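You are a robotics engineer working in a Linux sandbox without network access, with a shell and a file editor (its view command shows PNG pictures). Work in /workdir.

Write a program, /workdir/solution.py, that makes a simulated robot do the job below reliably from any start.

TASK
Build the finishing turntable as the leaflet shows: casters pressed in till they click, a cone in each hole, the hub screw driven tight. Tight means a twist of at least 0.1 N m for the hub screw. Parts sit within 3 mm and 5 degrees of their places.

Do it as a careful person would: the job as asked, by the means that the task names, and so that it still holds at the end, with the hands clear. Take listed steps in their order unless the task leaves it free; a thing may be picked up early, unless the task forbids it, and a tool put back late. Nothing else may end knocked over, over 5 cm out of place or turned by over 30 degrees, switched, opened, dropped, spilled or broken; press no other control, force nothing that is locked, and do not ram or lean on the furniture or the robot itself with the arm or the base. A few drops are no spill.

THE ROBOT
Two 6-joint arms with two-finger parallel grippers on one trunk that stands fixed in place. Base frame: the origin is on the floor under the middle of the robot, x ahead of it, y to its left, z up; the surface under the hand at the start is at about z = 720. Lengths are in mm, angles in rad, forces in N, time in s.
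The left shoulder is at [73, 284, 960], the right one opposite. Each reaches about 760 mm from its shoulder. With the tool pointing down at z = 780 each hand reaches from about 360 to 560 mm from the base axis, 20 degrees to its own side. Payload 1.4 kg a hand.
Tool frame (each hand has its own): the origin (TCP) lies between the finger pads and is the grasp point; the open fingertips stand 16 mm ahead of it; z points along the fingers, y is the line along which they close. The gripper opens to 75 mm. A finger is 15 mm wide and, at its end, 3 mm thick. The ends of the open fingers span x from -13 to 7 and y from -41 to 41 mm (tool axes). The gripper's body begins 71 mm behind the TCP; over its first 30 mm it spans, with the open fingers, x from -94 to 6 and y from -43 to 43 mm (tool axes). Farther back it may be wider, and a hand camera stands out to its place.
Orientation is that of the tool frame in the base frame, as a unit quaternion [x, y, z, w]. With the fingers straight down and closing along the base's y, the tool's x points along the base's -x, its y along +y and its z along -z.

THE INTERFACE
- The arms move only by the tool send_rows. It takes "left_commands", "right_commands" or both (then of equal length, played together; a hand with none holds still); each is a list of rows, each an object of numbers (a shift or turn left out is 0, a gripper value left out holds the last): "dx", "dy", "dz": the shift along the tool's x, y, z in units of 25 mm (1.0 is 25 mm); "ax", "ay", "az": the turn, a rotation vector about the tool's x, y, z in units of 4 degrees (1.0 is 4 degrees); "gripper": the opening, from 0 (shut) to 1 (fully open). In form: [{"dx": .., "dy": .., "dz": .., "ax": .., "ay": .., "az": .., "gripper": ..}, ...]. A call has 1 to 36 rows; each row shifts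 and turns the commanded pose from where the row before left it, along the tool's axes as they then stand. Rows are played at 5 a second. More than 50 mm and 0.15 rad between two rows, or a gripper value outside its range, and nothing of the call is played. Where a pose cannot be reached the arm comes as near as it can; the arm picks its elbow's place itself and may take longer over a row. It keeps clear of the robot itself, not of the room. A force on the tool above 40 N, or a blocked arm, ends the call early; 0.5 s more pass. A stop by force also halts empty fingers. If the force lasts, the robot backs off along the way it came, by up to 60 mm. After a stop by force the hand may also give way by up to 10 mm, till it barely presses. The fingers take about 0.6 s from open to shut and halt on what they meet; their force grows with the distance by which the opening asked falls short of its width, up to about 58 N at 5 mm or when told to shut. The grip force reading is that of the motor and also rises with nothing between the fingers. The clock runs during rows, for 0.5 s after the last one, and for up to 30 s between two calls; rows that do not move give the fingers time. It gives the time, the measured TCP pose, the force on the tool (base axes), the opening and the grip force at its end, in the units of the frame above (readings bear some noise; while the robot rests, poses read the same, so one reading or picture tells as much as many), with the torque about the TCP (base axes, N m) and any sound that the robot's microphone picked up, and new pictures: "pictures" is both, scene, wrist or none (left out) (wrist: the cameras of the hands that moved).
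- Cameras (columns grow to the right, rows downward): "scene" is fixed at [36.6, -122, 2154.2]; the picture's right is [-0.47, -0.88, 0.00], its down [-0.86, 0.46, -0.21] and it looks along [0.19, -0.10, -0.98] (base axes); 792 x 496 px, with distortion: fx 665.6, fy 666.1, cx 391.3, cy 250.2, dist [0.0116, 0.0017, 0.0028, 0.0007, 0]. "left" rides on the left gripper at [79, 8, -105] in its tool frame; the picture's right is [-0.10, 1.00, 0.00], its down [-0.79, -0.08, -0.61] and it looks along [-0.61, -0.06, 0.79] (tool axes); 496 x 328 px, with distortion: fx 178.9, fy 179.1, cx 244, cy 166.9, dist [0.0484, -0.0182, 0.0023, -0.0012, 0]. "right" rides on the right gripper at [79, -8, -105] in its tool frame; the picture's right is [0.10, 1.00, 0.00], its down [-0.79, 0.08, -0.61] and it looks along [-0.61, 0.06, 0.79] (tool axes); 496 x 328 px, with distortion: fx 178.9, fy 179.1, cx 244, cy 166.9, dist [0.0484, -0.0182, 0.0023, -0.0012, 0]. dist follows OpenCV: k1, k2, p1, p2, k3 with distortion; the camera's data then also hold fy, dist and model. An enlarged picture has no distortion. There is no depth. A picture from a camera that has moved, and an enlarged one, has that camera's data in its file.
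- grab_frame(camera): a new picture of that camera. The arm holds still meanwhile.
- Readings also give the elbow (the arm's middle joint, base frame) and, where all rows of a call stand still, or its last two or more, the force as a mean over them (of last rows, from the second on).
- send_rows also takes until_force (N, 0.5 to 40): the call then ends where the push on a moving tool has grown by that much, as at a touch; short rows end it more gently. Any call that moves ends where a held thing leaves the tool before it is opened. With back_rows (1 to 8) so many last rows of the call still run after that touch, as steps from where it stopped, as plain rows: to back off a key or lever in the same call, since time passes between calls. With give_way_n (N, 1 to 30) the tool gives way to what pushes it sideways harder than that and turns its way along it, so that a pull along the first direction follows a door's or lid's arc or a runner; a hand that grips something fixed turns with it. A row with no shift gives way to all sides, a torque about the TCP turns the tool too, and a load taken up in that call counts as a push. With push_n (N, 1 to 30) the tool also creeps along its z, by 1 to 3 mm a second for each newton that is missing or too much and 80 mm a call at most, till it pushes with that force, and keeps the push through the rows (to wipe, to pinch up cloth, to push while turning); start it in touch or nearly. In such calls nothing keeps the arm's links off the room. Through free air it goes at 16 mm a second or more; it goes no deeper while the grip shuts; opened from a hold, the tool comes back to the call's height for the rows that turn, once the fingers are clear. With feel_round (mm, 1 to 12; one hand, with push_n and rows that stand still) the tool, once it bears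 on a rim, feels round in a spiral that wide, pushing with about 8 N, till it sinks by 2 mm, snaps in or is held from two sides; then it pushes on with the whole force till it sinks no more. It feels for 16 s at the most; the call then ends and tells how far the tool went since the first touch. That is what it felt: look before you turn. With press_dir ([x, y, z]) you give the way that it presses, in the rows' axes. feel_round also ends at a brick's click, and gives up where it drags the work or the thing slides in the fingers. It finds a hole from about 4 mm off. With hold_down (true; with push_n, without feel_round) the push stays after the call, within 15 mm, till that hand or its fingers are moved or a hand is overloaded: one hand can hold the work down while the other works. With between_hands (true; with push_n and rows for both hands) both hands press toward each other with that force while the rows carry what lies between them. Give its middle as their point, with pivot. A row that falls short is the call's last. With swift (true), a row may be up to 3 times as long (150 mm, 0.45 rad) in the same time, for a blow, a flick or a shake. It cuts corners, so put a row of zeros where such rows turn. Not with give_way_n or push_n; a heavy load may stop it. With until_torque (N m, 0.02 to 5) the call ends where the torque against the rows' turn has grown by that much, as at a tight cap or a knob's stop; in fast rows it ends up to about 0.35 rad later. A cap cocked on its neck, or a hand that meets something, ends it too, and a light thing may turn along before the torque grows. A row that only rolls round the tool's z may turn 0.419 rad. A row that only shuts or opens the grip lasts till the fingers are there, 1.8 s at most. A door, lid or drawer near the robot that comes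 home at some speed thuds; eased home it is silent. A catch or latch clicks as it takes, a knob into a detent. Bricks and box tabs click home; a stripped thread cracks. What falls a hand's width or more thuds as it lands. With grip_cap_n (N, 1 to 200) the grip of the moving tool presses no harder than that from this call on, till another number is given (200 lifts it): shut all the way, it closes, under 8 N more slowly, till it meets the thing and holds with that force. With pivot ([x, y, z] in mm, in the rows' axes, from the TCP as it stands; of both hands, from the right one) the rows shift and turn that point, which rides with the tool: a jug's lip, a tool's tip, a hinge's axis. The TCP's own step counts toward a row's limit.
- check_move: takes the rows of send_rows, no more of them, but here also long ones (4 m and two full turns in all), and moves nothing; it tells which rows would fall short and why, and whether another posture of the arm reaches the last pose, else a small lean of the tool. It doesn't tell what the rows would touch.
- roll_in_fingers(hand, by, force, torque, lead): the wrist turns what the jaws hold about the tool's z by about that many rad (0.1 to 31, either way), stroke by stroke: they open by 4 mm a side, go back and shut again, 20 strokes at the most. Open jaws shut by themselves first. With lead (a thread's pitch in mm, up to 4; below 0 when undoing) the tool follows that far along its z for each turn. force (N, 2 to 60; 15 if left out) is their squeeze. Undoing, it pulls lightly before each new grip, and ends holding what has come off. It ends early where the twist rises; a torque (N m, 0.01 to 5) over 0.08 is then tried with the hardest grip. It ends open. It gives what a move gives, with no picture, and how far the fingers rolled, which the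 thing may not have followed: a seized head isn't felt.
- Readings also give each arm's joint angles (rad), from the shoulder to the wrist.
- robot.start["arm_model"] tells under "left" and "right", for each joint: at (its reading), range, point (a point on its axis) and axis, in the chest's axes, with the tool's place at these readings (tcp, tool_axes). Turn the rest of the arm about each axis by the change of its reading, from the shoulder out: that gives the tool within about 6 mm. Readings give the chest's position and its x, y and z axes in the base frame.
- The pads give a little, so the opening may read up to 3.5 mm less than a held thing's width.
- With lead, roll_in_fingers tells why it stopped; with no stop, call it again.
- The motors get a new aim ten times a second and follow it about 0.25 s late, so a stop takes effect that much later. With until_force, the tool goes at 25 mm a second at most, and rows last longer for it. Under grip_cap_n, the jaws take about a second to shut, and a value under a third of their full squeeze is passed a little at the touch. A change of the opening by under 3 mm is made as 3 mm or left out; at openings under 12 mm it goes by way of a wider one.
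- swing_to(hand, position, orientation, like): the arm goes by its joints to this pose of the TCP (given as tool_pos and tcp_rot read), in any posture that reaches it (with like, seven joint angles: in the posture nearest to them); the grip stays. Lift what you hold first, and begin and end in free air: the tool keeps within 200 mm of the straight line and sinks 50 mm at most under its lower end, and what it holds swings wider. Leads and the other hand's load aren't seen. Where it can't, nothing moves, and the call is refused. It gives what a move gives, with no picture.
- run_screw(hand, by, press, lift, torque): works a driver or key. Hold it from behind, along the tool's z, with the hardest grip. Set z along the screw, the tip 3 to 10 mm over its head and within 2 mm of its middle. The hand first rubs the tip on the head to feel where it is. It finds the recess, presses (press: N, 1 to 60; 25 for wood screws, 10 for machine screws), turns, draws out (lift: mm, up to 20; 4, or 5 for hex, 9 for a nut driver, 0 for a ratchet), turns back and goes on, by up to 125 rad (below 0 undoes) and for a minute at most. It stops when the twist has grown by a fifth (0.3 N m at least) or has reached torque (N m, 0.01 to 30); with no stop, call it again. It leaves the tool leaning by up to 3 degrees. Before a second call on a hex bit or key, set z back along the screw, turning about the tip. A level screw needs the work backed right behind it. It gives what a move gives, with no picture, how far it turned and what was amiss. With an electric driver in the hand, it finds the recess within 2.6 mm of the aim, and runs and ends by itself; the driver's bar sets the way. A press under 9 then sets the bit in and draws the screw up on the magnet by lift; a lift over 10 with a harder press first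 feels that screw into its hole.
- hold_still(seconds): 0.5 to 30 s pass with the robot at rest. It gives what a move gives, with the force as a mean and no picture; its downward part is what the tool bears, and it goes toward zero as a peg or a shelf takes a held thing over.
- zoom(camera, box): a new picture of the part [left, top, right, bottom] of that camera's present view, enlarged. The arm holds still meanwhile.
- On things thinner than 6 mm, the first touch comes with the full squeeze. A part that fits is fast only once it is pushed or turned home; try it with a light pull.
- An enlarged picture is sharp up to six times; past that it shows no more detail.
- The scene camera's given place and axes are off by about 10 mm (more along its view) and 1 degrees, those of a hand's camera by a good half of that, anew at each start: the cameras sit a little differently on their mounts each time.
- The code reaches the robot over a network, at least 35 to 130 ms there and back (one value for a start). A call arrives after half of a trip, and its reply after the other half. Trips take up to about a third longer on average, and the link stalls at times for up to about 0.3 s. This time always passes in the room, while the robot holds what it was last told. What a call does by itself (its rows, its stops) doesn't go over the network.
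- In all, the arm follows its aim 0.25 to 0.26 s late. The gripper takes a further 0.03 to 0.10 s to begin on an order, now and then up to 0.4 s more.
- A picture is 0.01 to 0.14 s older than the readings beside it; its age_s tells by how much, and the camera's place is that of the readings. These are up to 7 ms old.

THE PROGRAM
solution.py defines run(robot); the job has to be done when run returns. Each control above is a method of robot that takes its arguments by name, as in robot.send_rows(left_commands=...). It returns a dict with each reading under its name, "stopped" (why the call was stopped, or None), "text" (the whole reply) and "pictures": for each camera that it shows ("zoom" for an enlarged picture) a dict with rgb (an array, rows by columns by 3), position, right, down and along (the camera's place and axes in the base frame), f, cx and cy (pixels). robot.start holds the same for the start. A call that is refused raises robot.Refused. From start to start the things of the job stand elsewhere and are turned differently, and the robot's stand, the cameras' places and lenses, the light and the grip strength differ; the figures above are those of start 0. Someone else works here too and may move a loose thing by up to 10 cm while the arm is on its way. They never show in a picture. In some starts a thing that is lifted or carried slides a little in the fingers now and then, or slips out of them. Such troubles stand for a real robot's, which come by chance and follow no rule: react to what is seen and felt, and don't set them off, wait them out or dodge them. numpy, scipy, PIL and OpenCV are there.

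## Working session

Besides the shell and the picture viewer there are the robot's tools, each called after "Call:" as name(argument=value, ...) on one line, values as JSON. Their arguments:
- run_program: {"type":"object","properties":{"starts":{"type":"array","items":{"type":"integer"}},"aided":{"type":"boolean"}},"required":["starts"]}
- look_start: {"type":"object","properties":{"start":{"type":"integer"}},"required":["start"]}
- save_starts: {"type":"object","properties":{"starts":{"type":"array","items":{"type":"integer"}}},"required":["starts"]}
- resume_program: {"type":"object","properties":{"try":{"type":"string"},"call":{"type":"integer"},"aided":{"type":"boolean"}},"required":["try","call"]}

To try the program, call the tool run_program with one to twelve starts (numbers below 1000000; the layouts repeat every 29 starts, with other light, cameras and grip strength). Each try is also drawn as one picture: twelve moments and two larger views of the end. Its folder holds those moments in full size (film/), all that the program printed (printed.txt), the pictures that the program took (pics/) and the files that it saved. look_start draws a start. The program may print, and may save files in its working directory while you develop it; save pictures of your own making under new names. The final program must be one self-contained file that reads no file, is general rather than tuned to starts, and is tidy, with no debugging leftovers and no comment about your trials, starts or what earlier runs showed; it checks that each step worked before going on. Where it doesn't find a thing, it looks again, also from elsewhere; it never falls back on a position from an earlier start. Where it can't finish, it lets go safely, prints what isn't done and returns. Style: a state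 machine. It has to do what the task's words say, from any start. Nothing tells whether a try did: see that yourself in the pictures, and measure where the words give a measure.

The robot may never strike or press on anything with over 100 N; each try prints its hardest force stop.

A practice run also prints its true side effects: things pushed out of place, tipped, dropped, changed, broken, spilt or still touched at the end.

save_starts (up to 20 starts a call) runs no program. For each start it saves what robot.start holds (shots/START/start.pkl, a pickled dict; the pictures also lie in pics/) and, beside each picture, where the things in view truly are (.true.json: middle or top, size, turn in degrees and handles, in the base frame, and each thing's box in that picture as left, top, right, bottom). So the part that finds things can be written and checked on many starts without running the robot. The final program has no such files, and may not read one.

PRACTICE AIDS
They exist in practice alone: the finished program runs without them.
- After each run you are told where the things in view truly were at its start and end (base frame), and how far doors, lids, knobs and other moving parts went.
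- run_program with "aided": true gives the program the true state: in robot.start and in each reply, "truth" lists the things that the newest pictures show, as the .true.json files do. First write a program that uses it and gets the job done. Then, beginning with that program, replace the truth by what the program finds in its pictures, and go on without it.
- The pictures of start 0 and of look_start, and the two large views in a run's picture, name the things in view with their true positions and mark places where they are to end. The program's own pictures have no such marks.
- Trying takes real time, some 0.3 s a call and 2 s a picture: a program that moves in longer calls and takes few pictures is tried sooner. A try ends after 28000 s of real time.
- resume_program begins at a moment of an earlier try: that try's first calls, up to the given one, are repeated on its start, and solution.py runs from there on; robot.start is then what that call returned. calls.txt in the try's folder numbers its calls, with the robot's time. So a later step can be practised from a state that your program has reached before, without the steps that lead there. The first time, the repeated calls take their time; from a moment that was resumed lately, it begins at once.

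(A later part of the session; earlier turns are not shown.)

Call:
run_program(starts=[5,16,20,23,24,27,28,1,14,18,26,4], aided=true)

```text
start 5: the program ran to its end; ended at 1756 s after 1043 calls; force stops 0; side effects: none; picture: runs/033_start5/film.png
truly, at the start (base frame, mm): turntable base middle [495.0, 94.0, 753.0], turned -74.0 degrees; bronze sleeve middle [223.0, 361.0, 743.0], turned 7.0 degrees; turntable platter middle [485.0, 348.0, 734.0], turned -23.0 degrees; hub washer middle [280.0, 190.0, 724.0], turned -151.0 degrees; painting cone middle [290.0, 117.0, 743.0], turned -135.0 degrees; painting cone middle [449.0, -262.0, 743.0], turned -55.0 degrees; painting cone middle [606.0, -235.0, 743.0], turned -122.0 degrees; painting cone middle [305.0, -305.0, 743.0], turned -175.0 degrees; painting cone middle [222.0, -6.0, 743.0], turned 168.0 degrees; painting cone middle [385.0, -111.0, 743.0], turned -121.0 degrees; ball caster middle [515.0, -50.0, 732.0], turned 172.0 degrees; ball caster middle [319.0, -43.0, 732.0], turned -95.0 degrees; ball caster middle [427.0, -47.0, 732.0], turned 152.0 degrees; ball caster middle [370.0, -59.0, 732.0], turned 43.0 degrees; ball caster middle [368.0, -293.0, 732.0], turned -171.0 degrees; ball caster middle [238.0, -198.0, 732.0], turned 177.0 degrees
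truly, at the end (base frame, mm): turntable base middle [494.0, 94.0, 753.0], turned -75.0 degrees; bronze sleeve middle [494.0, 94.0, 764.0], turned -164.0 degrees; turntable platter middle [494.0, 95.0, 769.0], turned -102.0 degrees; hub washer middle [280.0, 190.0, 724.0], turned -151.0 degrees; painting cone middle [509.0, 163.0, 782.0], turned -109.0 degrees; painting cone middle [377.0, 217.0, 730.0], turned -179.0 degrees; painting cone middle [442.0, 142.0, 782.0], turned -86.0 degrees; painting cone middle [545.0, 48.0, 782.0], turned -163.0 degrees; painting cone middle [561.0, 116.0, 782.0], turned -123.0 degrees; painting cone middle [479.0, 27.0, 782.0], turned -122.0 degrees; ball caster middle [432.0, 110.0, 743.0], turned -61.0 degrees; ball caster middle [539.0, 139.0, 743.0], turned -167.0 degrees; ball caster middle [556.0, 77.0, 743.0], turned 89.0 degrees; ball caster middle [511.0, 32.0, 743.0], turned -134.0 degrees; ball caster middle [449.0, 48.0, 743.0], turned 19.0 degrees; hub screw middle [332.0, 34.0, 724.0], turned -165.0 degrees

start 16: the program ran to its end; ended at 1951 s after 1109 calls; force stops 0; side effects: none; picture: runs/033_start16/film.png
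truly, at the start (base frame, mm): turntable base middle [458.0, 105.0, 753.0], turned -84.0 degrees; bronze sleeve middle [231.0, 298.0, 743.0], turned -113.0 degrees; turntable platter middle [497.0, 365.0, 734.0], turned -128.0 degrees; hub washer middle [320.0, 140.0, 724.0], turned -137.0 degrees; painting cone middle [285.0, -209.0, 753.0], turned 26.0 degrees; painting cone middle [245.0, -133.0, 743.0], turned -5.0 degrees; painting cone middle [398.0, -102.0, 730.0], turned 115.0 degrees; painting cone middle [275.0, -279.0, 743.0], turned -158.0 degrees; painting cone middle [468.0, -327.0, 743.0], turned 29.0 degrees; painting cone middle [557.0, -218.0, 743.0], turned -75.0 degrees; ball caster middle [560.0, -323.0, 732.0], turned 151.0 degrees; ball caster middle [283.0, 3.0, 732.0], turned 44.0 degrees; ball caster middle [292.0, -342.0, 732.0], turned 172.0 degrees; ball caster middle [617.0, -242.0, 732.0], turned 109.0 degrees; ball caster middle [374.0, -53.0, 732.0], turned 90.0 degrees; ball caster middle [425.0, -43.0, 732.0], turned -70.0 degrees
truly, at the end (base frame, mm): turntable base middle [455.0, 103.0, 753.0], turned -84.0 degrees; bronze sleeve middle [455.0, 103.0, 764.0], turned 169.0 degrees; turntable platter middle [455.0, 103.0, 769.0], turned -166.0 degrees; hub washer middle [455.0, 103.0, 788.0], turned -131.0 degrees; painting cone middle [436.0, 36.0, 782.0], turned 68.0 degrees; painting cone middle [504.0, 53.0, 782.0], turned 130.0 degrees; painting cone middle [474.0, 170.0, 782.0], turned 34.0 degrees; painting cone middle [523.0, 120.0, 782.0], turned -112.0 degrees; painting cone middle [387.0, 85.0, 782.0], turned -26.0 degrees; painting cone middle [406.0, 153.0, 782.0], turned -22.0 degrees; ball caster middle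 [396.0, 129.0, 743.0], turned -154.0 degrees; ball caster middle [513.0, 77.0, 743.0], turned 174.0 degrees; ball caster middle [448.0, 166.0, 743.0], turned -65.0 degrees; ball caster middle [462.0, 39.0, 743.0], turned 151.0 degrees; ball caster middle [507.0, 140.0, 743.0], turned -48.0 degrees; hub screw middle [455.0, 103.0, 786.0], turned 40.0 degrees

start 20: the program ran to its end; ended at 2276 s after 1169 calls; force stops 0; side effects: tt tool power is still touched; picture: runs/033_start20/film.png
truly, at the start (base frame, mm): turntable base middle [532.0, 23.0, 753.0], turned 95.0 degrees; bronze sleeve middle [284.0, 195.0, 761.0], turned 126.0 degrees; turntable platter middle [501.0, 267.0, 734.0], turned -53.0 degrees; hub washer middle [333.0, 86.0, 724.0], turned 128.0 degrees; painting cone middle [343.0, -329.0, 743.0], turned 92.0 degrees; painting cone middle [238.0, -188.0, 743.0], turned 77.0 degrees; painting cone middle [334.0, -48.0, 743.0], turned 157.0 degrees; painting cone middle [564.0, -340.0, 743.0], turned -130.0 degrees; painting cone middle [243.0, -99.0, 743.0], turned 112.0 degrees; painting cone middle [385.0, -277.0, 743.0], turned -163.0 degrees; ball caster middle [274.0, 35.0, 732.0], turned -84.0 degrees; ball caster middle [264.0, -28.0, 732.0], turned 36.0 degrees; ball caster middle [450.0, -418.0, 732.0], turned 12.0 degrees; ball caster middle [408.0, -127.0, 732.0], turned 115.0 degrees; ball caster middle [384.0, 8.0, 732.0], turned -38.0 degrees; ball caster middle [611.0, -268.0, 732.0], turned 22.0 degrees
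truly, at the end (base frame, mm): turntable base middle [531.0, 22.0, 753.0], turned 95.0 degrees; bronze sleeve middle [531.0, 22.0, 764.0], turned -163.0 degrees; turntable platter middle [531.0, 22.0, 769.0], turned -72.0 degrees; hub washer middle [531.0, 21.0, 789.0], turned 127.0 degrees; painting cone middle [462.0, 37.0, 782.0], turned 133.0 degrees; painting cone middle [483.0, -29.0, 782.0], turned -84.0 degrees; painting cone middle [578.0, 74.0, 782.0], turned 173.0 degrees; painting cone middle [599.0, 8.0, 782.0], turned -91.0 degrees; painting cone middle [553.0, -44.0, 782.0], turned -149.0 degrees; painting cone middle [510.0, 89.0, 782.0], turned -126.0 degrees; ball caster middle [536.0, -41.0, 743.0], turned -123.0 degrees; ball caster middle [479.0, -14.0, 743.0], turned 3.0 degrees; ball caster middle [589.0, -5.0, 743.0], turned 62.0 degrees; ball caster middle [584.0, 59.0, 743.0], turned 109.0 degrees; ball caster middle [473.0, 50.0, 743.0], turned -5.0 degrees; ball caster middle [526.0, 86.0, 743.0], turned 49.0 degrees

start 23: the program ran to its end; ended at 1480 s after 858 calls; force stops 0; side effects: none; picture: runs/033_start23/film.png
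truly, at the start (base frame, mm): turntable base middle [425.0, -114.0, 753.0], turned -88.0 degrees; bronze sleeve middle [557.0, -11.0, 743.0], turned 98.0 degrees; turntable platter middle [459.0, 129.0, 734.0], turned -104.0 degrees; hub washer middle [285.0, -181.0, 724.0], turned -36.0 degrees; painting cone middle [551.0, -236.0, 743.0], turned 174.0 degrees; painting cone middle [240.0, -93.0, 743.0], turned -166.0 degrees; painting cone middle [584.0, -519.0, 743.0], turned 94.0 degrees; painting cone middle [216.0, -315.0, 730.0], turned 119.0 degrees; painting cone middle [607.0, -163.0, 743.0], turned 83.0 degrees; painting cone middle [312.0, -447.0, 743.0], turned 134.0 degrees; ball caster middle [233.0, -347.0, 732.0], turned 83.0 degrees; ball caster middle [294.0, -78.0, 732.0], turned 101.0 degrees; ball caster middle [448.0, -504.0, 732.0], turned -4.0 degrees; ball caster middle [585.0, -56.0, 732.0], turned 110.0 degrees; ball caster middle [241.0, -20.0, 732.0], turned -124.0 degrees; ball caster middle [392.0, -433.0, 732.0], turned 113.0 degrees
truly, at the end (base frame, mm): turntable base middle [424.0, -115.0, 753.0], turned -89.0 degrees; bronze sleeve middle [423.0, -115.0, 764.0], turned 90.0 degrees; turntable platter middle [423.0, -115.0, 769.0], turned -121.0 degrees; hub washer middle [423.0, -115.0, 788.0], turned -59.0 degrees; painting cone middle [457.0, -176.0, 782.0], turned 106.0 degrees; painting cone middle [458.0, -55.0, 782.0], turned -97.0 degrees; painting cone middle [388.0, -54.0, 782.0], turned 164.0 degrees; painting cone middle [353.0, -114.0, 782.0], turned -156.0 degrees; painting cone middle [493.0, -116.0, 782.0], turned 105.0 degrees; painting cone middle [387.0, -175.0, 782.0], turned -124.0 degrees; ball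 caster middle [368.0, -84.0, 743.0], turned -120.0 degrees; ball caster middle [479.0, -82.0, 743.0], turned 76.0 degrees; ball caster middle [423.0, -51.0, 743.0], turned 55.0 degrees; ball caster middle [425.0, -179.0, 743.0], turned 108.0 degrees; ball caster middle [369.0, -148.0, 743.0], turned -157.0 degrees; ball caster middle [480.0, -146.0, 743.0], turned 162.0 degrees

start 24: the program ran to its end; ended at 1515 s after 928 calls; force stops 0; side effects: none; picture: runs/033_start24/film.png
truly, at the start (base frame, mm): turntable base middle [496.0, -34.0, 753.0], turned -159.0 degrees; bronze sleeve middle [307.0, 318.0, 743.0], turned 1.0 degrees; turntable platter middle [503.0, 271.0, 734.0], turned 137.0 degrees; hub washer middle [236.0, 55.0, 724.0], turned 119.0 degrees; painting cone middle [449.0, -362.0, 743.0], turned 16.0 degrees; painting cone middle [294.0, -51.0, 743.0], turned -27.0 degrees; painting cone middle [293.0, 58.0, 743.0], turned -7.0 degrees; painting cone middle [602.0, -378.0, 743.0], turned 13.0 degrees; painting cone middle [400.0, -321.0, 743.0], turned -93.0 degrees; painting cone middle [336.0, -205.0, 753.0], turned -26.0 degrees; ball caster middle [466.0, -432.0, 732.0], turned -71.0 degrees; ball caster middle [400.0, -392.0, 732.0], turned -15.0 degrees; ball caster middle [254.0, -124.0, 732.0], turned -175.0 degrees; ball caster middle [346.0, -403.0, 732.0], turned -54.0 degrees; ball caster middle [226.0, -281.0, 732.0], turned -20.0 degrees; ball caster middle [406.0, -182.0, 732.0], turned 126.0 degrees
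truly, at the end (base frame, mm): turntable base middle [494.0, -36.0, 753.0], turned -158.0 degrees; bronze sleeve middle [493.0, -36.0, 764.0], turned -82.0 degrees; turntable platter middle [493.0, -35.0, 769.0], turned 106.0 degrees; hub washer middle [493.0, -35.0, 788.0], turned 22.0 degrees; painting cone middle [474.0, 32.0, 782.0], turned 132.0 degrees; painting cone middle [561.0, -52.0, 782.0], turned -66.0 degrees; painting cone middle [513.0, -103.0, 782.0], turned -46.0 degrees; painting cone middle [542.0, 15.0, 782.0], turned 59.0 degrees; painting cone middle [425.0, -19.0, 782.0], turned -54.0 degrees; painting cone middle [444.0, -86.0, 782.0], turned -9.0 degrees; ball caster middle [503.0, 28.0, 743.0], turned -21.0 degrees; ball caster middle [553.0, -12.0, 743.0], turned 39.0 degrees; ball caster middle [443.0, 4.0, 743.0], turned 80.0 degrees; ball caster middle [485.0, -99.0, 743.0], turned 117.0 degrees; hub screw middle [494.0, -36.0, 786.0], turned 96.0 degrees; tusk wedge middle [292.0, 450.0, 728.0], turned -90.0 degrees

start 27: the program ran to its end; ended at 1602 s after 946 calls; force stops 0; side effects: none; picture: runs/033_start27/film.png
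truly, at the start (base frame, mm): turntable base middle [474.0, 10.0, 753.0], turned -89.0 degrees; bronze sleeve middle [279.0, 218.0, 761.0], turned 64.0 degrees; turntable platter middle [518.0, 229.0, 734.0], turned 107.0 degrees; hub washer middle [239.0, 30.0, 724.0], turned 20.0 degrees; painting cone middle [442.0, -127.0, 743.0], turned 155.0 degrees; painting cone middle [298.0, -76.0, 743.0], turned 177.0 degrees; painting cone middle [624.0, -292.0, 743.0], turned -169.0 degrees; painting cone middle [336.0, 15.0, 743.0], turned 157.0 degrees; painting cone middle [507.0, -315.0, 753.0], turned -179.0 degrees; painting cone middle [376.0, -128.0, 743.0], turned -36.0 degrees; ball caster middle [356.0, 146.0, 732.0], turned 85.0 degrees; ball caster middle [247.0, -49.0, 732.0], turned -83.0 degrees; ball caster middle [249.0, -212.0, 732.0], turned -134.0 degrees; ball caster middle [403.0, -428.0, 732.0], turned 12.0 degrees; ball caster middle [336.0, -397.0, 732.0], turned -6.0 degrees; ball caster middle [622.0, -54.0, 732.0], turned -163.0 degrees
truly, at the end (base frame, mm): turntable base middle [470.0, 7.0, 753.0], turned -92.0 degrees; bronze sleeve middle [470.0, 6.0, 764.0], turned 85.0 degrees; turntable platter middle [469.0, 6.0, 769.0], turned -20.0 degrees; hub washer middle [470.0, 6.0, 788.0], turned -72.0 degrees; painting cone middle [457.0, 75.0, 782.0], turned 168.0 degrees; painting cone middle [523.0, 51.0, 782.0], turned -150.0 degrees; painting cone middle [416.0, -39.0, 782.0], turned 164.0 degrees; painting cone middle [482.0, -63.0, 782.0], turned 132.0 degrees; painting cone middle [404.0, 30.0, 782.0], turned 161.0 degrees; painting cone middle [535.0, -18.0, 782.0], turned -37.0 degrees; ball caster middle [415.0, 40.0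, 743.0], turned 67.0 degrees; ball caster middle [524.0, -27.0, 743.0], turned 120.0 degrees; ball caster middle [472.0, 71.0, 743.0], turned 32.0 degrees; ball caster middle [468.0, -57.0, 743.0], turned 12.0 degrees; ball caster middle [526.0, 37.0, 743.0], turned 55.0 degrees; ball caster middle [413.0, -24.0, 743.0], turned -143.0 degrees

start 28: the program ran to its end; ended at 1854 s after 998 calls; force stops 0; side effects: none; picture: runs/033_start28/film.png
truly, at the start (base frame, mm): turntable base middle [467.0, -68.0, 753.0], turned -91.0 degrees; bronze sleeve middle [340.0, 270.0, 743.0], turned 96.0 degrees; turntable platter middle [498.0, 160.0, 734.0], turned 167.0 degrees; hub washer middle [268.0, 32.0, 724.0], turned -120.0 degrees; painting cone middle [463.0, -446.0, 743.0], turned 2.0 degrees; painting cone middle [246.0, -272.0, 743.0], turned 4.0 degrees; painting cone middle [328.0, -404.0, 743.0], turned 139.0 degrees; painting cone middle [380.0, -421.0, 743.0], turned 96.0 degrees; painting cone middle [625.0, -427.0, 743.0], turned -165.0 degrees; painting cone middle [333.0, -77.0, 743.0], turned -82.0 degrees; ball caster middle [353.0, 54.0, 732.0], turned -60.0 degrees; ball caster middle [331.0, -167.0, 732.0], turned 9.0 degrees; ball caster middle [287.0, -176.0, 732.0], turned 47.0 degrees; ball caster middle [274.0, -448.0, 732.0], turned 2.0 degrees; ball caster middle [585.0, -134.0, 732.0], turned 155.0 degrees; ball caster middle [265.0, -68.0, 732.0], turned 54.0 degrees
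truly, at the end (base frame, mm): turntable base middle [465.0, -69.0, 753.0], turned -92.0 degrees; bronze sleeve middle [464.0, -69.0, 764.0], turned 84.0 degrees; turntable platter middle [464.0, -69.0, 769.0], turned 143.0 degrees; hub washer middle [464.0, -69.0, 788.0], turned -134.0 degrees; painting cone middle [473.0, 1.0, 782.0], turned 168.0 degrees; painting cone middle [408.0, -26.0, 782.0], turned 132.0 degrees; painting cone middle [455.0, -138.0, 782.0], turned -129.0 degrees; painting cone middle [399.0, -96.0, 782.0], turned 149.0 degrees; painting cone middle [528.0, -42.0, 782.0], turned -129.0 degrees; painting cone middle [519.0, -111.0, 782.0], turned -70.0 degrees; ball caster middle [521.0, -38.0, 743.0], turned -90.0 degrees; ball caster middle [410.0, -35.0, 743.0], turned 27.0 degrees; ball caster middle [519.0, -102.0, 743.0], turned 16.0 degrees; ball caster middle [463.0, -133.0, 743.0], turned -107.0 degrees; ball caster middle [467.0, -5.0, 743.0], turned -179.0 degrees; ball caster middle [408.0, -99.0, 743.0], turned 1.0 degrees

start 1: the program ran to its end; ended at 1775 s after 1114 calls; force stops 0; side effects: none; picture: runs/033_start1/film.png
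truly, at the start (base frame, mm): turntable base middle [438.0, -97.0, 753.0], turned 94.0 degrees; bronze sleeve middle [366.0, 243.0, 743.0], turned -109.0 degrees; turntable platter middle [549.0, 214.0, 734.0], turned 53.0 degrees; hub washer middle [290.0, 212.0, 724.0], turned -164.0 degrees; painting cone middle [298.0, -14.0, 743.0], turned 176.0 degrees; painting cone middle [572.0, -78.0, 743.0], turned 0.0 degrees; painting cone middle [621.0, -429.0, 743.0], turned -178.0 degrees; painting cone middle [565.0, -198.0, 743.0], turned -151.0 degrees; painting cone middle [423.0, -424.0, 743.0], turned 169.0 degrees; painting cone middle [571.0, -473.0, 743.0], turned -98.0 degrees; ball caster middle [576.0, -140.0, 732.0], turned 87.0 degrees; ball caster middle [523.0, -485.0, 732.0], turned 121.0 degrees; ball caster middle [500.0, -438.0, 732.0], turned 94.0 degrees; ball caster middle [597.0, 49.0, 732.0], turned -75.0 degrees; ball caster middle [283.0, -282.0, 732.0], turned -6.0 degrees; ball caster middle [424.0, 30.0, 732.0], turned -89.0 degrees
truly, at the end (base frame, mm): turntable base middle [436.0, -98.0, 753.0], turned 94.0 degrees; bronze sleeve middle [436.0, -98.0, 764.0], turned -152.0 degrees; turntable platter middle [437.0, -97.0, 769.0], turned 7.0 degrees; hub washer middle [437.0, -97.0, 788.0], turned -102.0 degrees; painting cone middle [409.0, -162.0, 782.0], turned 139.0 degrees; painting cone middle [479.0, -153.0, 782.0], turned -41.0 degrees; painting cone middle [394.0, -41.0, 782.0], turned -126.0 degrees; painting cone middle [367.0, -106.0, 782.0], turned 116.0 degrees; painting cone middle [506.0, -89.0, 782.0], turned -163.0 degrees; painting cone middle [464.0, -33.0, 782.0], turned -55.0 degrees; ball caster middle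 [490.0, -62.0, 743.0], turned 154.0 degrees; ball caster middle [432.0, -34.0, 743.0], turned 141.0 degrees; ball caster middle [383.0, -134.0, 743.0], turned -63.0 degrees; ball caster middle [494.0, -126.0, 743.0], turned -33.0 degrees; ball caster middle [379.0, -70.0, 743.0], turned -87.0 degrees; hub screw middle [436.0, -98.0, 786.0], turned -63.0 degrees

start 14: the program ran to its end; ended at 2157 s after 1266 calls; force stops 1, the hardest at 40 N; side effects: none; picture: runs/033_start14/film.png
truly, at the start (base frame, mm): turntable base middle [447.0, 30.0, 753.0], turned -90.0 degrees; bronze sleeve middle [513.0, 211.0, 743.0], turned -127.0 degrees; turntable platter middle [446.0, 354.0, 734.0], turned 95.0 degrees; hub washer middle [323.0, 44.0, 724.0], turned -68.0 degrees; painting cone middle [462.0, 187.0, 743.0], turned -107.0 degrees; painting cone middle [387.0, -143.0, 743.0], turned 21.0 degrees; painting cone middle [593.0, -23.0, 743.0], turned 74.0 degrees; painting cone middle [367.0, -340.0, 743.0], turned 162.0 degrees; painting cone middle [571.0, -261.0, 743.0], turned 155.0 degrees; painting cone middle [382.0, -88.0, 743.0], turned -25.0 degrees; ball caster middle [242.0, -220.0, 731.0], turned -66.0 degrees; ball caster middle [682.0, -217.0, 732.0], turned 118.0 degrees; ball caster middle [317.0, -324.0, 732.0], turned -64.0 degrees; ball caster middle [272.0, 13.0, 732.0], turned 168.0 degrees; ball caster middle [402.0, -241.0, 732.0], turned 99.0 degrees; ball caster middle [296.0, -74.0, 732.0], turned -173.0 degrees
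truly, at the end (base frame, mm): turntable base middle [428.0, 48.0, 753.0], turned 176.0 degrees; bronze sleeve middle [428.0, 48.0, 764.0], turned 109.0 degrees; turntable platter middle [428.0, 48.0, 769.0], turned -64.0 degrees; hub washer middle [429.0, 48.0, 788.0], turned -21.0 degrees; painting cone middle [398.0, 111.0, 782.0], turned 97.0 degrees; painting cone middle [467.0, 106.0, 782.0], turned -8.0 degrees; painting cone middle [459.0, -15.0, 782.0], turned -19.0 degrees; painting cone middle [389.0, -10.0, 782.0], turned 93.0 degrees; painting cone middle [498.0, 43.0, 782.0], turned 77.0 degrees; painting cone middle [359.0, 53.0, 782.0], turned -125.0 degrees; ball caster middle [464.0, 101.0, 743.0], turned 67.0 degrees; ball caster middle [492.0, 43.0, 743.0], turned -76.0 degrees; ball caster middle [364.0, 53.0, 743.0], turned -171.0 degrees; ball caster middle [456.0, -9.0, 743.0], turned -15.0 degrees; ball caster middle [392.0, -4.0, 743.0], turned 114.0 degrees; hub screw middle [428.0, 48.0, 786.0], turned 78.0 degrees

start 18: the program ran to its end; ended at 1375 s after 864 calls; force stops 6, the hardest at 50 N; side effects: tt tool power is still touched; picture: runs/033_start18/film.png
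truly, at the start (base frame, mm): turntable base middle [507.0, -53.0, 753.0], turned -92.0 degrees; bronze sleeve middle [395.0, 201.0, 729.0], turned 84.0 degrees; turntable platter middle [535.0, 187.0, 734.0], turned -109.0 degrees; hub washer middle [287.0, 117.0, 724.0], turned 121.0 degrees; painting cone middle [328.0, 7.0, 743.0], turned 135.0 degrees; painting cone middle [291.0, -81.0, 743.0], turned 93.0 degrees; painting cone middle [427.0, -189.0, 743.0], turned 95.0 degrees; painting cone middle [310.0, -160.0, 743.0], turned -22.0 degrees; painting cone middle [560.0, -194.0, 743.0], turned -148.0 degrees; painting cone middle [638.0, -164.0, 743.0], turned -57.0 degrees; ball caster middle [282.0, -219.0, 732.0], turned 82.0 degrees; ball caster middle [683.0, -348.0, 732.0], turned 84.0 degrees; ball caster middle [523.0, -425.0, 732.0], turned -23.0 degrees; ball caster middle [456.0, -465.0, 732.0], turned -70.0 degrees; ball caster middle [366.0, -93.0, 732.0], turned -126.0 degrees; ball caster middle [368.0, -434.0, 732.0], turned -33.0 degrees
truly, at the end (base frame, mm): turntable base middle [503.0, -53.0, 753.0], turned -93.0 degrees; bronze sleeve middle [503.0, -53.0, 764.0], turned -112.0 degrees; turntable platter middle [503.0, -52.0, 769.0], turned -135.0 degrees; hub washer middle [503.0, -53.0, 788.0], turned -15.0 degrees; painting cone middle [485.0, 16.0, 782.0], turned 148.0 degrees; painting cone middle [520.0, -120.0, 782.0], turned 73.0 degrees; painting cone middle [553.0, -4.0, 782.0], turned 114.0 degrees; painting cone middle [570.0, -71.0, 782.0], turned -53.0 degrees; ball caster middle [506.0, 11.0, 743.0], turned 44.0 degrees; ball caster middle [446.0, -82.0, 743.0], turned 36.0 degrees; ball caster middle [560.0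, -23.0, 743.0], turned -21.0 degrees; ball caster middle [557.0, -87.0, 743.0], turned -134.0 degrees; ball caster middle [449.0, -18.0, 743.0], turned 28.0 degrees; hub screw middle [503.0, -53.0, 793.0], turned 118.0 degrees; green electric screwdriver middle [647.0, -251.0, 883.0], turned -102.0 degrees; green electric screwdriver direction bar middle [644.0, -252.0, 833.0], slid to 5.0 (shut -5.0, open 5.0)
truly, parts that move: green electric screwdriver direction bar slides from -5 (shut) to 5 (open) mm: 5 at the start, 5 to 5 on the way, 5 at the end

start 26: the program ran to its end; ended at 1866 s after 1175 calls; force stops 8, the hardest at 64 N; side effects: tt fittings is still touched; picture: runs/033_start26/film.png
truly, at the start (base frame, mm): turntable base middle [496.0, 93.0, 753.0], turned 94.0 degrees; bronze sleeve middle [236.0, 265.0, 743.0], turned 173.0 degrees; turntable platter middle [483.0, 401.0, 734.0], turned 179.0 degrees; hub washer middle [294.0, 259.0, 742.0], turned -88.0 degrees; painting cone middle [352.0, -298.0, 743.0], turned -152.0 degrees; painting cone middle [330.0, -21.0, 730.0], turned 67.0 degrees; painting cone middle [288.0, 75.0, 743.0], turned -44.0 degrees; painting cone middle [506.0, -215.0, 753.0], turned -138.0 degrees; painting cone middle [282.0, 10.0, 743.0], turned 40.0 degrees; painting cone middle [638.0, -261.0, 743.0], turned 64.0 degrees; ball caster middle [507.0, -299.0, 732.0], turned -152.0 degrees; ball caster middle [686.0, -172.0, 732.0], turned 8.0 degrees; ball caster middle [393.0, -172.0, 732.0], turned -75.0 degrees; ball caster middle [332.0, 129.0, 732.0], turned -135.0 degrees; ball caster middle [387.0, -78.0, 732.0], turned 104.0 degrees; ball caster middle [279.0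, -53.0, 732.0], turned -156.0 degrees
truly, at the end (base frame, mm): turntable base middle [495.0, 93.0, 753.0], turned 94.0 degrees; turntable platter middle [494.0, 93.0, 769.0], turned 95.0 degrees; hub washer middle [495.0, 93.0, 788.0], turned -141.0 degrees; painting cone middle [431.0, 123.0, 782.0], turned -132.0 degrees; painting cone middle [552.0, 134.0, 782.0], turned -175.0 degrees; painting cone middle [501.0, 24.0, 782.0], turned -29.0 degrees; painting cone middle [437.0, 53.0, 782.0], turned -103.0 degrees; painting cone middle [558.0, 64.0, 782.0], turned 76.0 degrees; painting cone middle [488.0, 163.0, 782.0], turned 112.0 degrees; ball caster middle [500.0, 30.0, 743.0], turned -117.0 degrees; ball caster middle [442.0, 58.0, 743.0], turned -64.0 degrees; ball caster middle [553.0, 65.0, 743.0], turned -120.0 degrees; ball caster middle [549.0, 129.0, 743.0], turned 134.0 degrees; ball caster middle [491.0, 157.0, 743.0], turned -63.0 degrees; hub screw middle [497.0, 92.0, 796.0], turned -161.0 degrees; tusk wedge middle [292.0, 550.0, 728.0], turned -90.0 degrees

start 4: the program ran to its end; ended at 1601 s after 952 calls; force stops 0; side effects: none; picture: runs/033_start4/film.png
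truly, at the start (base frame, mm): turntable base middle [539.0, -131.0, 753.0], turned 88.0 degrees; bronze sleeve middle [320.0, 202.0, 743.0], turned 74.0 degrees; turntable platter middle [566.0, 181.0, 734.0], turned 65.0 degrees; hub washer middle [302.0, -182.0, 724.0], turned -29.0 degrees; painting cone middle [450.0, -520.0, 743.0], turned -2.0 degrees; painting cone middle [440.0, -445.0, 743.0], turned -20.0 degrees; painting cone middle [658.0, -504.0, 743.0], turned 15.0 degrees; painting cone middle [304.0, -245.0, 743.0], turned -112.0 degrees; painting cone middle [489.0, -240.0, 740.0], turned 111.0 degrees; painting cone middle [598.0, -342.0, 740.0], turned 96.0 degrees; ball caster middle [411.0, -238.0, 732.0], turned -70.0 degrees; ball caster middle [418.0, -185.0, 732.0], turned -138.0 degrees; ball caster middle [544.0, -471.0, 732.0], turned -149.0 degrees; ball caster middle [327.0, -506.0, 732.0], turned -64.0 degrees; ball caster middle [342.0, -112.0, 732.0], turned -119.0 degrees; ball caster middle [293.0, -434.0, 732.0], turned -69.0 degrees
truly, at the end (base frame, mm): turntable base middle [535.0, -132.0, 753.0], turned 88.0 degrees; bronze sleeve middle [535.0, -133.0, 764.0], turned 41.0 degrees; turntable platter middle [535.0, -133.0, 769.0], turned 34.0 degrees; hub washer middle [534.0, -133.0, 788.0], turned -67.0 degrees; painting cone middle [597.0, -164.0, 782.0], turned 57.0 degrees; painting cone middle [530.0, -63.0, 782.0], turned 13.0 degrees; painting cone middle [592.0, -94.0, 782.0], turned 54.0 degrees; painting cone middle [539.0, -203.0, 782.0], turned -114.0 degrees; painting cone middle [471.0, -103.0, 782.0], turned -49.0 degrees; painting cone middle [476.0, -173.0, 782.0], turned 100.0 degrees; hub screw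 middle [535.0, -132.0, 786.0], turned -22.0 degrees; yellow chest drawer middle [360.0, 424.0, 739.0], turned -90.0 degrees; tusk wedge middle [342.0, 350.0, 728.0], turned -90.0 degrees; tusk wedge middle [404.0, 350.0, 728.0], turned -86.0 degrees; teal chest drawer middle [360.0, 506.0, 739.0], turned -92.0 degrees; tusk wedge middle [466.0, 350.0, 728.0], turned 88.0 degrees
```

```bash
cd /workdir; for d in runs/033_start*; do echo $d; awk '/^#/{n=$1} /^[A-Z_]+: |^the |^no hand|^STOPPED|^The|^Not/{print n,$0}' $d/out.txt | cut -c1-130 | uniq -f1 -c; done
```

```text
runs/033_start1
      1 #305 INSERT: the caster didn't go into its seat
      1 #745 the washer doesn't sit in its place
      2 #768 INSERT: the washer didn't go into its seat
      1 #1112 The turntable is built.
runs/033_start14
      1 #272 CLICK: the left arm was stopped: stopped in row 4 (left hand): the force on the tool passed its limit at 40 N (the readings a
      1 #311 INSERT: the right arm was stopped: stopped in row 7 (right hand): the held thing left the tool; the commanded pose is now the
      1 #312 the caster has slipped out of the right hand
      1 #323 TAKE: the fingers don't get round the caster
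      1 #868 the screw doesn't sit in its place
      1 #953 INSERT: the screw didn't go into its seat
      1 #1134 CHECK: the platter had moved
      3 #1245 REVIEW: the platter had moved
      1 #1264 The turntable is built.
runs/033_start16
      1 #356 INSERT: the caster didn't go into its seat
      1 #578 TAKE: the cone isn't under the hand
      3 #842 REVIEW: the platter had moved
      1 #907 TAKE: the right arm was stopped: row 2 (row 2: the arm would meet the robot's body; short by 7.0 mm and 0.0 rad)
      1 #949 CHECK: the platter had moved
      1 #1106 The turntable is built.
runs/033_start18
      1 #231 CLICK: the right arm was stopped: stopped in row 4 (right hand): the force on the tool passed its limit at 40 N (the readings
      1 #829 FETCH_DRIVER: the right arm was stopped: stopped in row 1 (right hand): the arm was blocked; the commanded pose is now the me
      1 #843 SEAT_BIT: the right arm was stopped: stopped in row 8 (right hand): the force on the tool passed its limit at 47 N (the readi
      1 #847 SEAT_BIT: the right arm was stopped: stopped in row 7 (right hand): the force on the tool passed its limit at 50 N (the readi
      1 #851 SEAT_BIT: the right arm was stopped: stopped in row 7 (right hand): the force on the tool passed its limit at 48 N (the readi
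      2 #855 SEAT_BIT: the right arm was stopped: stopped in row 7 (right hand): the force on the tool passed its limit at 46 N (the readi
runs/033_start20
      2 #748 TAKE: the screw isn't under the hand
      5 #855 SEAT_BIT: the screw's head isn't to be seen
      1 #1168 STOPPED age 62
runs/033_start23
      1 #856 The turntable is built.
runs/033_start24
      1 #86 the caster doesn't sit in its place
      1 #369 INSERT: the caster didn't go into its seat
      1 #926 The turntable is built.
runs/033_start26
      1 #145 TAKE: the fingers don't get round the caster
      1 #400 INSERT: the platter didn't go into its seat
      1 #508 INSERT: the cone didn't go into its seat
      1 #948 the screw doesn't sit in its place
      1 #980 TAKE: the fingers don't get round the screw
      1 #1004 PLAN: no hand can move the screw at [661.  28. 725.]
      1 #1137 CARRY: the left arm was stopped: stopped in row 5 (left hand): the force on the tool passed its limit at 64 N (the readings 
      1 #1139 RECOVER: the left arm was stopped: stopped in row 5 (left hand): the force on the tool passed its limit at 59 N (the reading
      1 #1144 RECOVER: the left arm was stopped: stopped in row 5 (left hand): the force on the tool passed its limit at 58 N (the reading
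      1 #1149 RECOVER: the left arm was stopped: stopped in row 5 (left hand): the force on the tool passed its limit at 57 N (the reading
      1 #1154 RECOVER: the left arm was stopped: stopped in row 5 (left hand): the force on the tool passed its limit at 58 N (the reading
      1 #1159 RECOVER: the left arm was stopped: stopped in row 5 (left hand): the force on the tool passed its limit at 57 N (the reading
      1 #1164 RECOVER: the left arm was stopped: stopped in row 5 (left hand): the force on the tool passed its limit at 58 N (the reading
      1 #1169 RECOVER: the left arm was stopped: stopped in row 5 (left hand): the force on the tool passed its limit at 57 N (the reading
      1 #1174 STOPPED age 49
runs/033_start27
      3 #650 REVIEW: the platter had moved
      1 #944 The turntable is built.
runs/033_start28
      1 #65 TAKE: the right arm was stopped: stopped in row 6 (right hand): the held thing left the tool; the commanded pose is now the me
      1 #73 the caster has slipped out of the right hand
      1 #90 CARRY: the right arm was stopped: stopped in row 6 (right hand): the held thing left the tool; the commanded pose is now the m
      1 #92 the caster has slipped out of the right hand
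      1 #309 TAKE: the fingers don't get round the caster
      1 #344 CARRY: the left arm was stopped: stopped in row 16 (left hand): the held thing left the tool; the commanded pose is now the m
      1 #347 the caster has slipped out of the left hand
      1 #375 CARRY: the left arm was stopped: stopped in row 31 (left hand): the held thing left the tool; the commanded pose is now the m
      1 #377 the caster has slipped out of the left hand
      1 #393 TAKE: the fingers don't get round the caster
      1 #995 The turntable is built.
runs/033_start4
      1 #632 the cone doesn't sit in its place
      1 #725 CARRY: the left arm was stopped: stopped in row 23 (left hand): the held thing left the tool; the commanded pose is now the m
      1 #727 the screw has slipped out of the left hand
      1 #785 CHECK: the platter had moved
      1 #950 The turntable is built.
runs/033_start5
      1 #594 TAKE: the fingers don't get round the cone
      1 #700 CARRY: the right arm was stopped: stopped in row 10 (right hand): the held thing left the tool; the commanded pose is now the
      1 #702 the cone has slipped out of the right hand
      1 #1041 Not done: 1 cone(s) not fitted; 1 washer(s) not fitted; 1 screw(s) not fitted; the hub screw isn't tight
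```

```bash
cd /workdir; python s.py '033*' | cut -c1-220 | head -60; wc -l src/*
```

```text
== 033_start1
#0 0s cast16:
#59 106s cast16: E PLAN[r1 10/10] T C[r0 10/10] I,9 K"snap
#97 205s cast15: E PLAN[r0 5/5] T C[r0 5/4] I,1,5 K"snap
#143 278s cast14: E PLAN[r0 5/5] T C[r0 5/5] I,2 K"snap
#183 342s cast13: E PLAN[r2 20/20] T C[r1 20/20] I,1,-2,6 K"snap
#236 419s cast12: E PLAN[r1 10/10] T C[r0 10/10] I,1,5 K"snap
#288 505s cast11: E PLAN[l4 25/25] T C[l2 24/25] I,1,0,1,0,-0,-0,-1 !caster didn't go into its seat! R C[l2 26/25] I,7 K"snap
#401 660s slee10: E PLAN[l2 20/20] T C[l1 19/20] I,7 CH(T0.9 0.0 0.76)
#442 736s plat9: E PLAN[l2 20/20] T C[l1 20/20] I,1,-1,10 CH
#499 833s cone8: E PLAN[r1 10/10] T C[r1 10/10] I,0,7 CH
#539 890s cone7: E PLAN[r2 20/20] T C[r4 20/20] I,5 CH
#568 935s cone6: E PLAN[r3 25/25] T C[r1 25/26] I,5 CH
#601 982s cone5: E PLAN[r3 25/25] T C[r2 26/29] I,6 CH
#633 1029s cone4: E PLAN[r0 0/1] T C[r0 0/1] I,2,6 CH
#669 1077s cone3: E PLAN[r2 5/5] T C[r0 5/5] I,5 CH
#699 1125s wash2: REVIEW......
#703 1135s wash2: E PLAN[l12 5/5] T C[l10 4/3] I,0,5 CH(F4.3 5.5 0.46) !washer doesn't sit in its place! PLAN[r0 6/0] T C[r4 6/1] I,0,0,1,-1,-0,0,0,-0 !washer didn't go into its seat! R C[r9 3/1] I,0,0,0,-1,-0,1,-1,0 !wa
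#957 1472s scre1: E PLAN[l12 41/40] T C[l5 40/40] I,-1,0,1,-0,5 CH(T1.3 2.8 0.62)
#1035 1593s 0: FETCH_DRIVER SEAT_BIT DRIVE"click RETURN_DRIVER
#1108 1757s 0: REVIEW......
#1112 1767s 0: FINISH !The turntable is built.!
END t 1775 calls 1113 cpu 227 mem 280
== 033_start4
#0 0s cast16:
#62 98s cast16: E PLAN[r3 25/25] T C[r2 25/25] I,5 K"snap
#105 193s cast15: E PLAN[r3 20/20] T C[r1 20/20] I,-1,-1,6 K"snap
#170 287s cast14: E PLAN[r1 15/15] T C[r1 14/15] I,4 K"snap
#209 354s cast13: E PLAN[r1 10/10] T C[r0 10/10] I,6 K"snap
#249 418s cast12: E PLAN[r0 0/0] T C[r0 1/0] I,8 K"snap
#286 473s cast11: E PLAN[r0 0/0] T C[r0 1/0] I,3 K"snap
#321 528s slee10: E PLAN[r3 25/25] T C[r1 25/25] I,10 CH(T1.0 0.2 0.77)
#362 600s plat9: E PLAN[l10 45/45] T C[l6 44/45] I,8 CH
#402 669s cone8: E PLAN[r6 35/35] T C[r14 35/35] I,5 CH
#435 717s cone7: E PLAN[r2 20/20] T C[r1 20/20] I,-0,8 CH
#476 776s cone6: E PLAN[r1 15/15] T C[r1 14/15] I,7 CH
#504 820s cone5: E PLAN[r0 5/5] T C[r0 5/6] I,8 CH
#532 865s cone4: E PLAN[r5 7/35] T C[r11 7/33] I,1,5 CH
#576 934s cone3: E PLAN[r20 TAB41 42/34] T C[r17 TAB41 41/43] SD
#599 979s cone3: E PLAN[r2 13/25] T C[r11 13/25] I,4 CH
#632 1028s wash2: REVIEW.(F1.5 4.1 0.65).... !cone doesn't sit in its place!
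  ok E
#640 1046s wash2: E PLAN[r2 10/10] T C[r0 10/10] I,-0,2,0,2 CH(T0.5 0.4 0.80)
#709 1135s scre1: E PLAN[l37 TAB81 19/19] T C[l39 TAB81 19/18] !left arm was stopped: stopped in row 23 (lef! R !screw has slipped out of left hand!
  ok S
#739 1189s scre1: E PLAN[r16 41/40] T C[r5 41/39] I,5,6 CH !platter had moved! R CH(T1.3 0.6 0.68)
#804 1296s 0: FETCH_DRIVER SEAT_BIT DRIVE"click RETURN_DRIVER
#946 1586s 0: REVIEW......
#950 1595s 0: FINISH !The turntable is built.!
END t 1601 calls 951 cpu 226 mem 281
== 033_start5
#0 0s cast16:
#63 105s cast16: E PLAN[r4 25/25] T C[r3 24/24] I,1,6 K"snap
#115 221s cast15: E PLAN[l1 10/10] T C[l1 10/11] I,5 K"snap
#166 315s cast14: E PLAN[l2 20/20] T C[l1 20/20] I,-0,1,7 K"snap
#228 419s cast13: E PLAN[l6 20/20] T C[l1 20/20] I,3 K"snap
#276 512s cast12: E PLAN[l4 30/30] T C[l2 30/30] I,2 K"snap
#326 601s cast11: E PLAN[l0 0/0] T C[l0 1/1] I,1,4 K"snap
#376 684s slee10: E PLAN[l4 30/29] T C[l3 29/33] I,10 CH(T0.8 0.1 0.76)
#424 765s plat9: E PLAN[l0 5/5] T C[l0 5/5] I,-0,-0,0,0,8 CH
   160 src/a_geometry.py
   263 src/c_view.py
   302 src/d_shapes.py
   162 src/e_calibration.py
   179 src/f_plates.py
   219 src/g_arm.py
   227 src/h_scene.py
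   190 src/i_parts.py
   152 src/j_pilot.py
   230 src/k_hand.py
   226 src/l_cell.py
   107 src/m_plan.py
   609 src/n_job.py
  3026 totalException ignored on flushing sys.stdout:
BrokenPipeError: [Errno 32] Broken pipe
```

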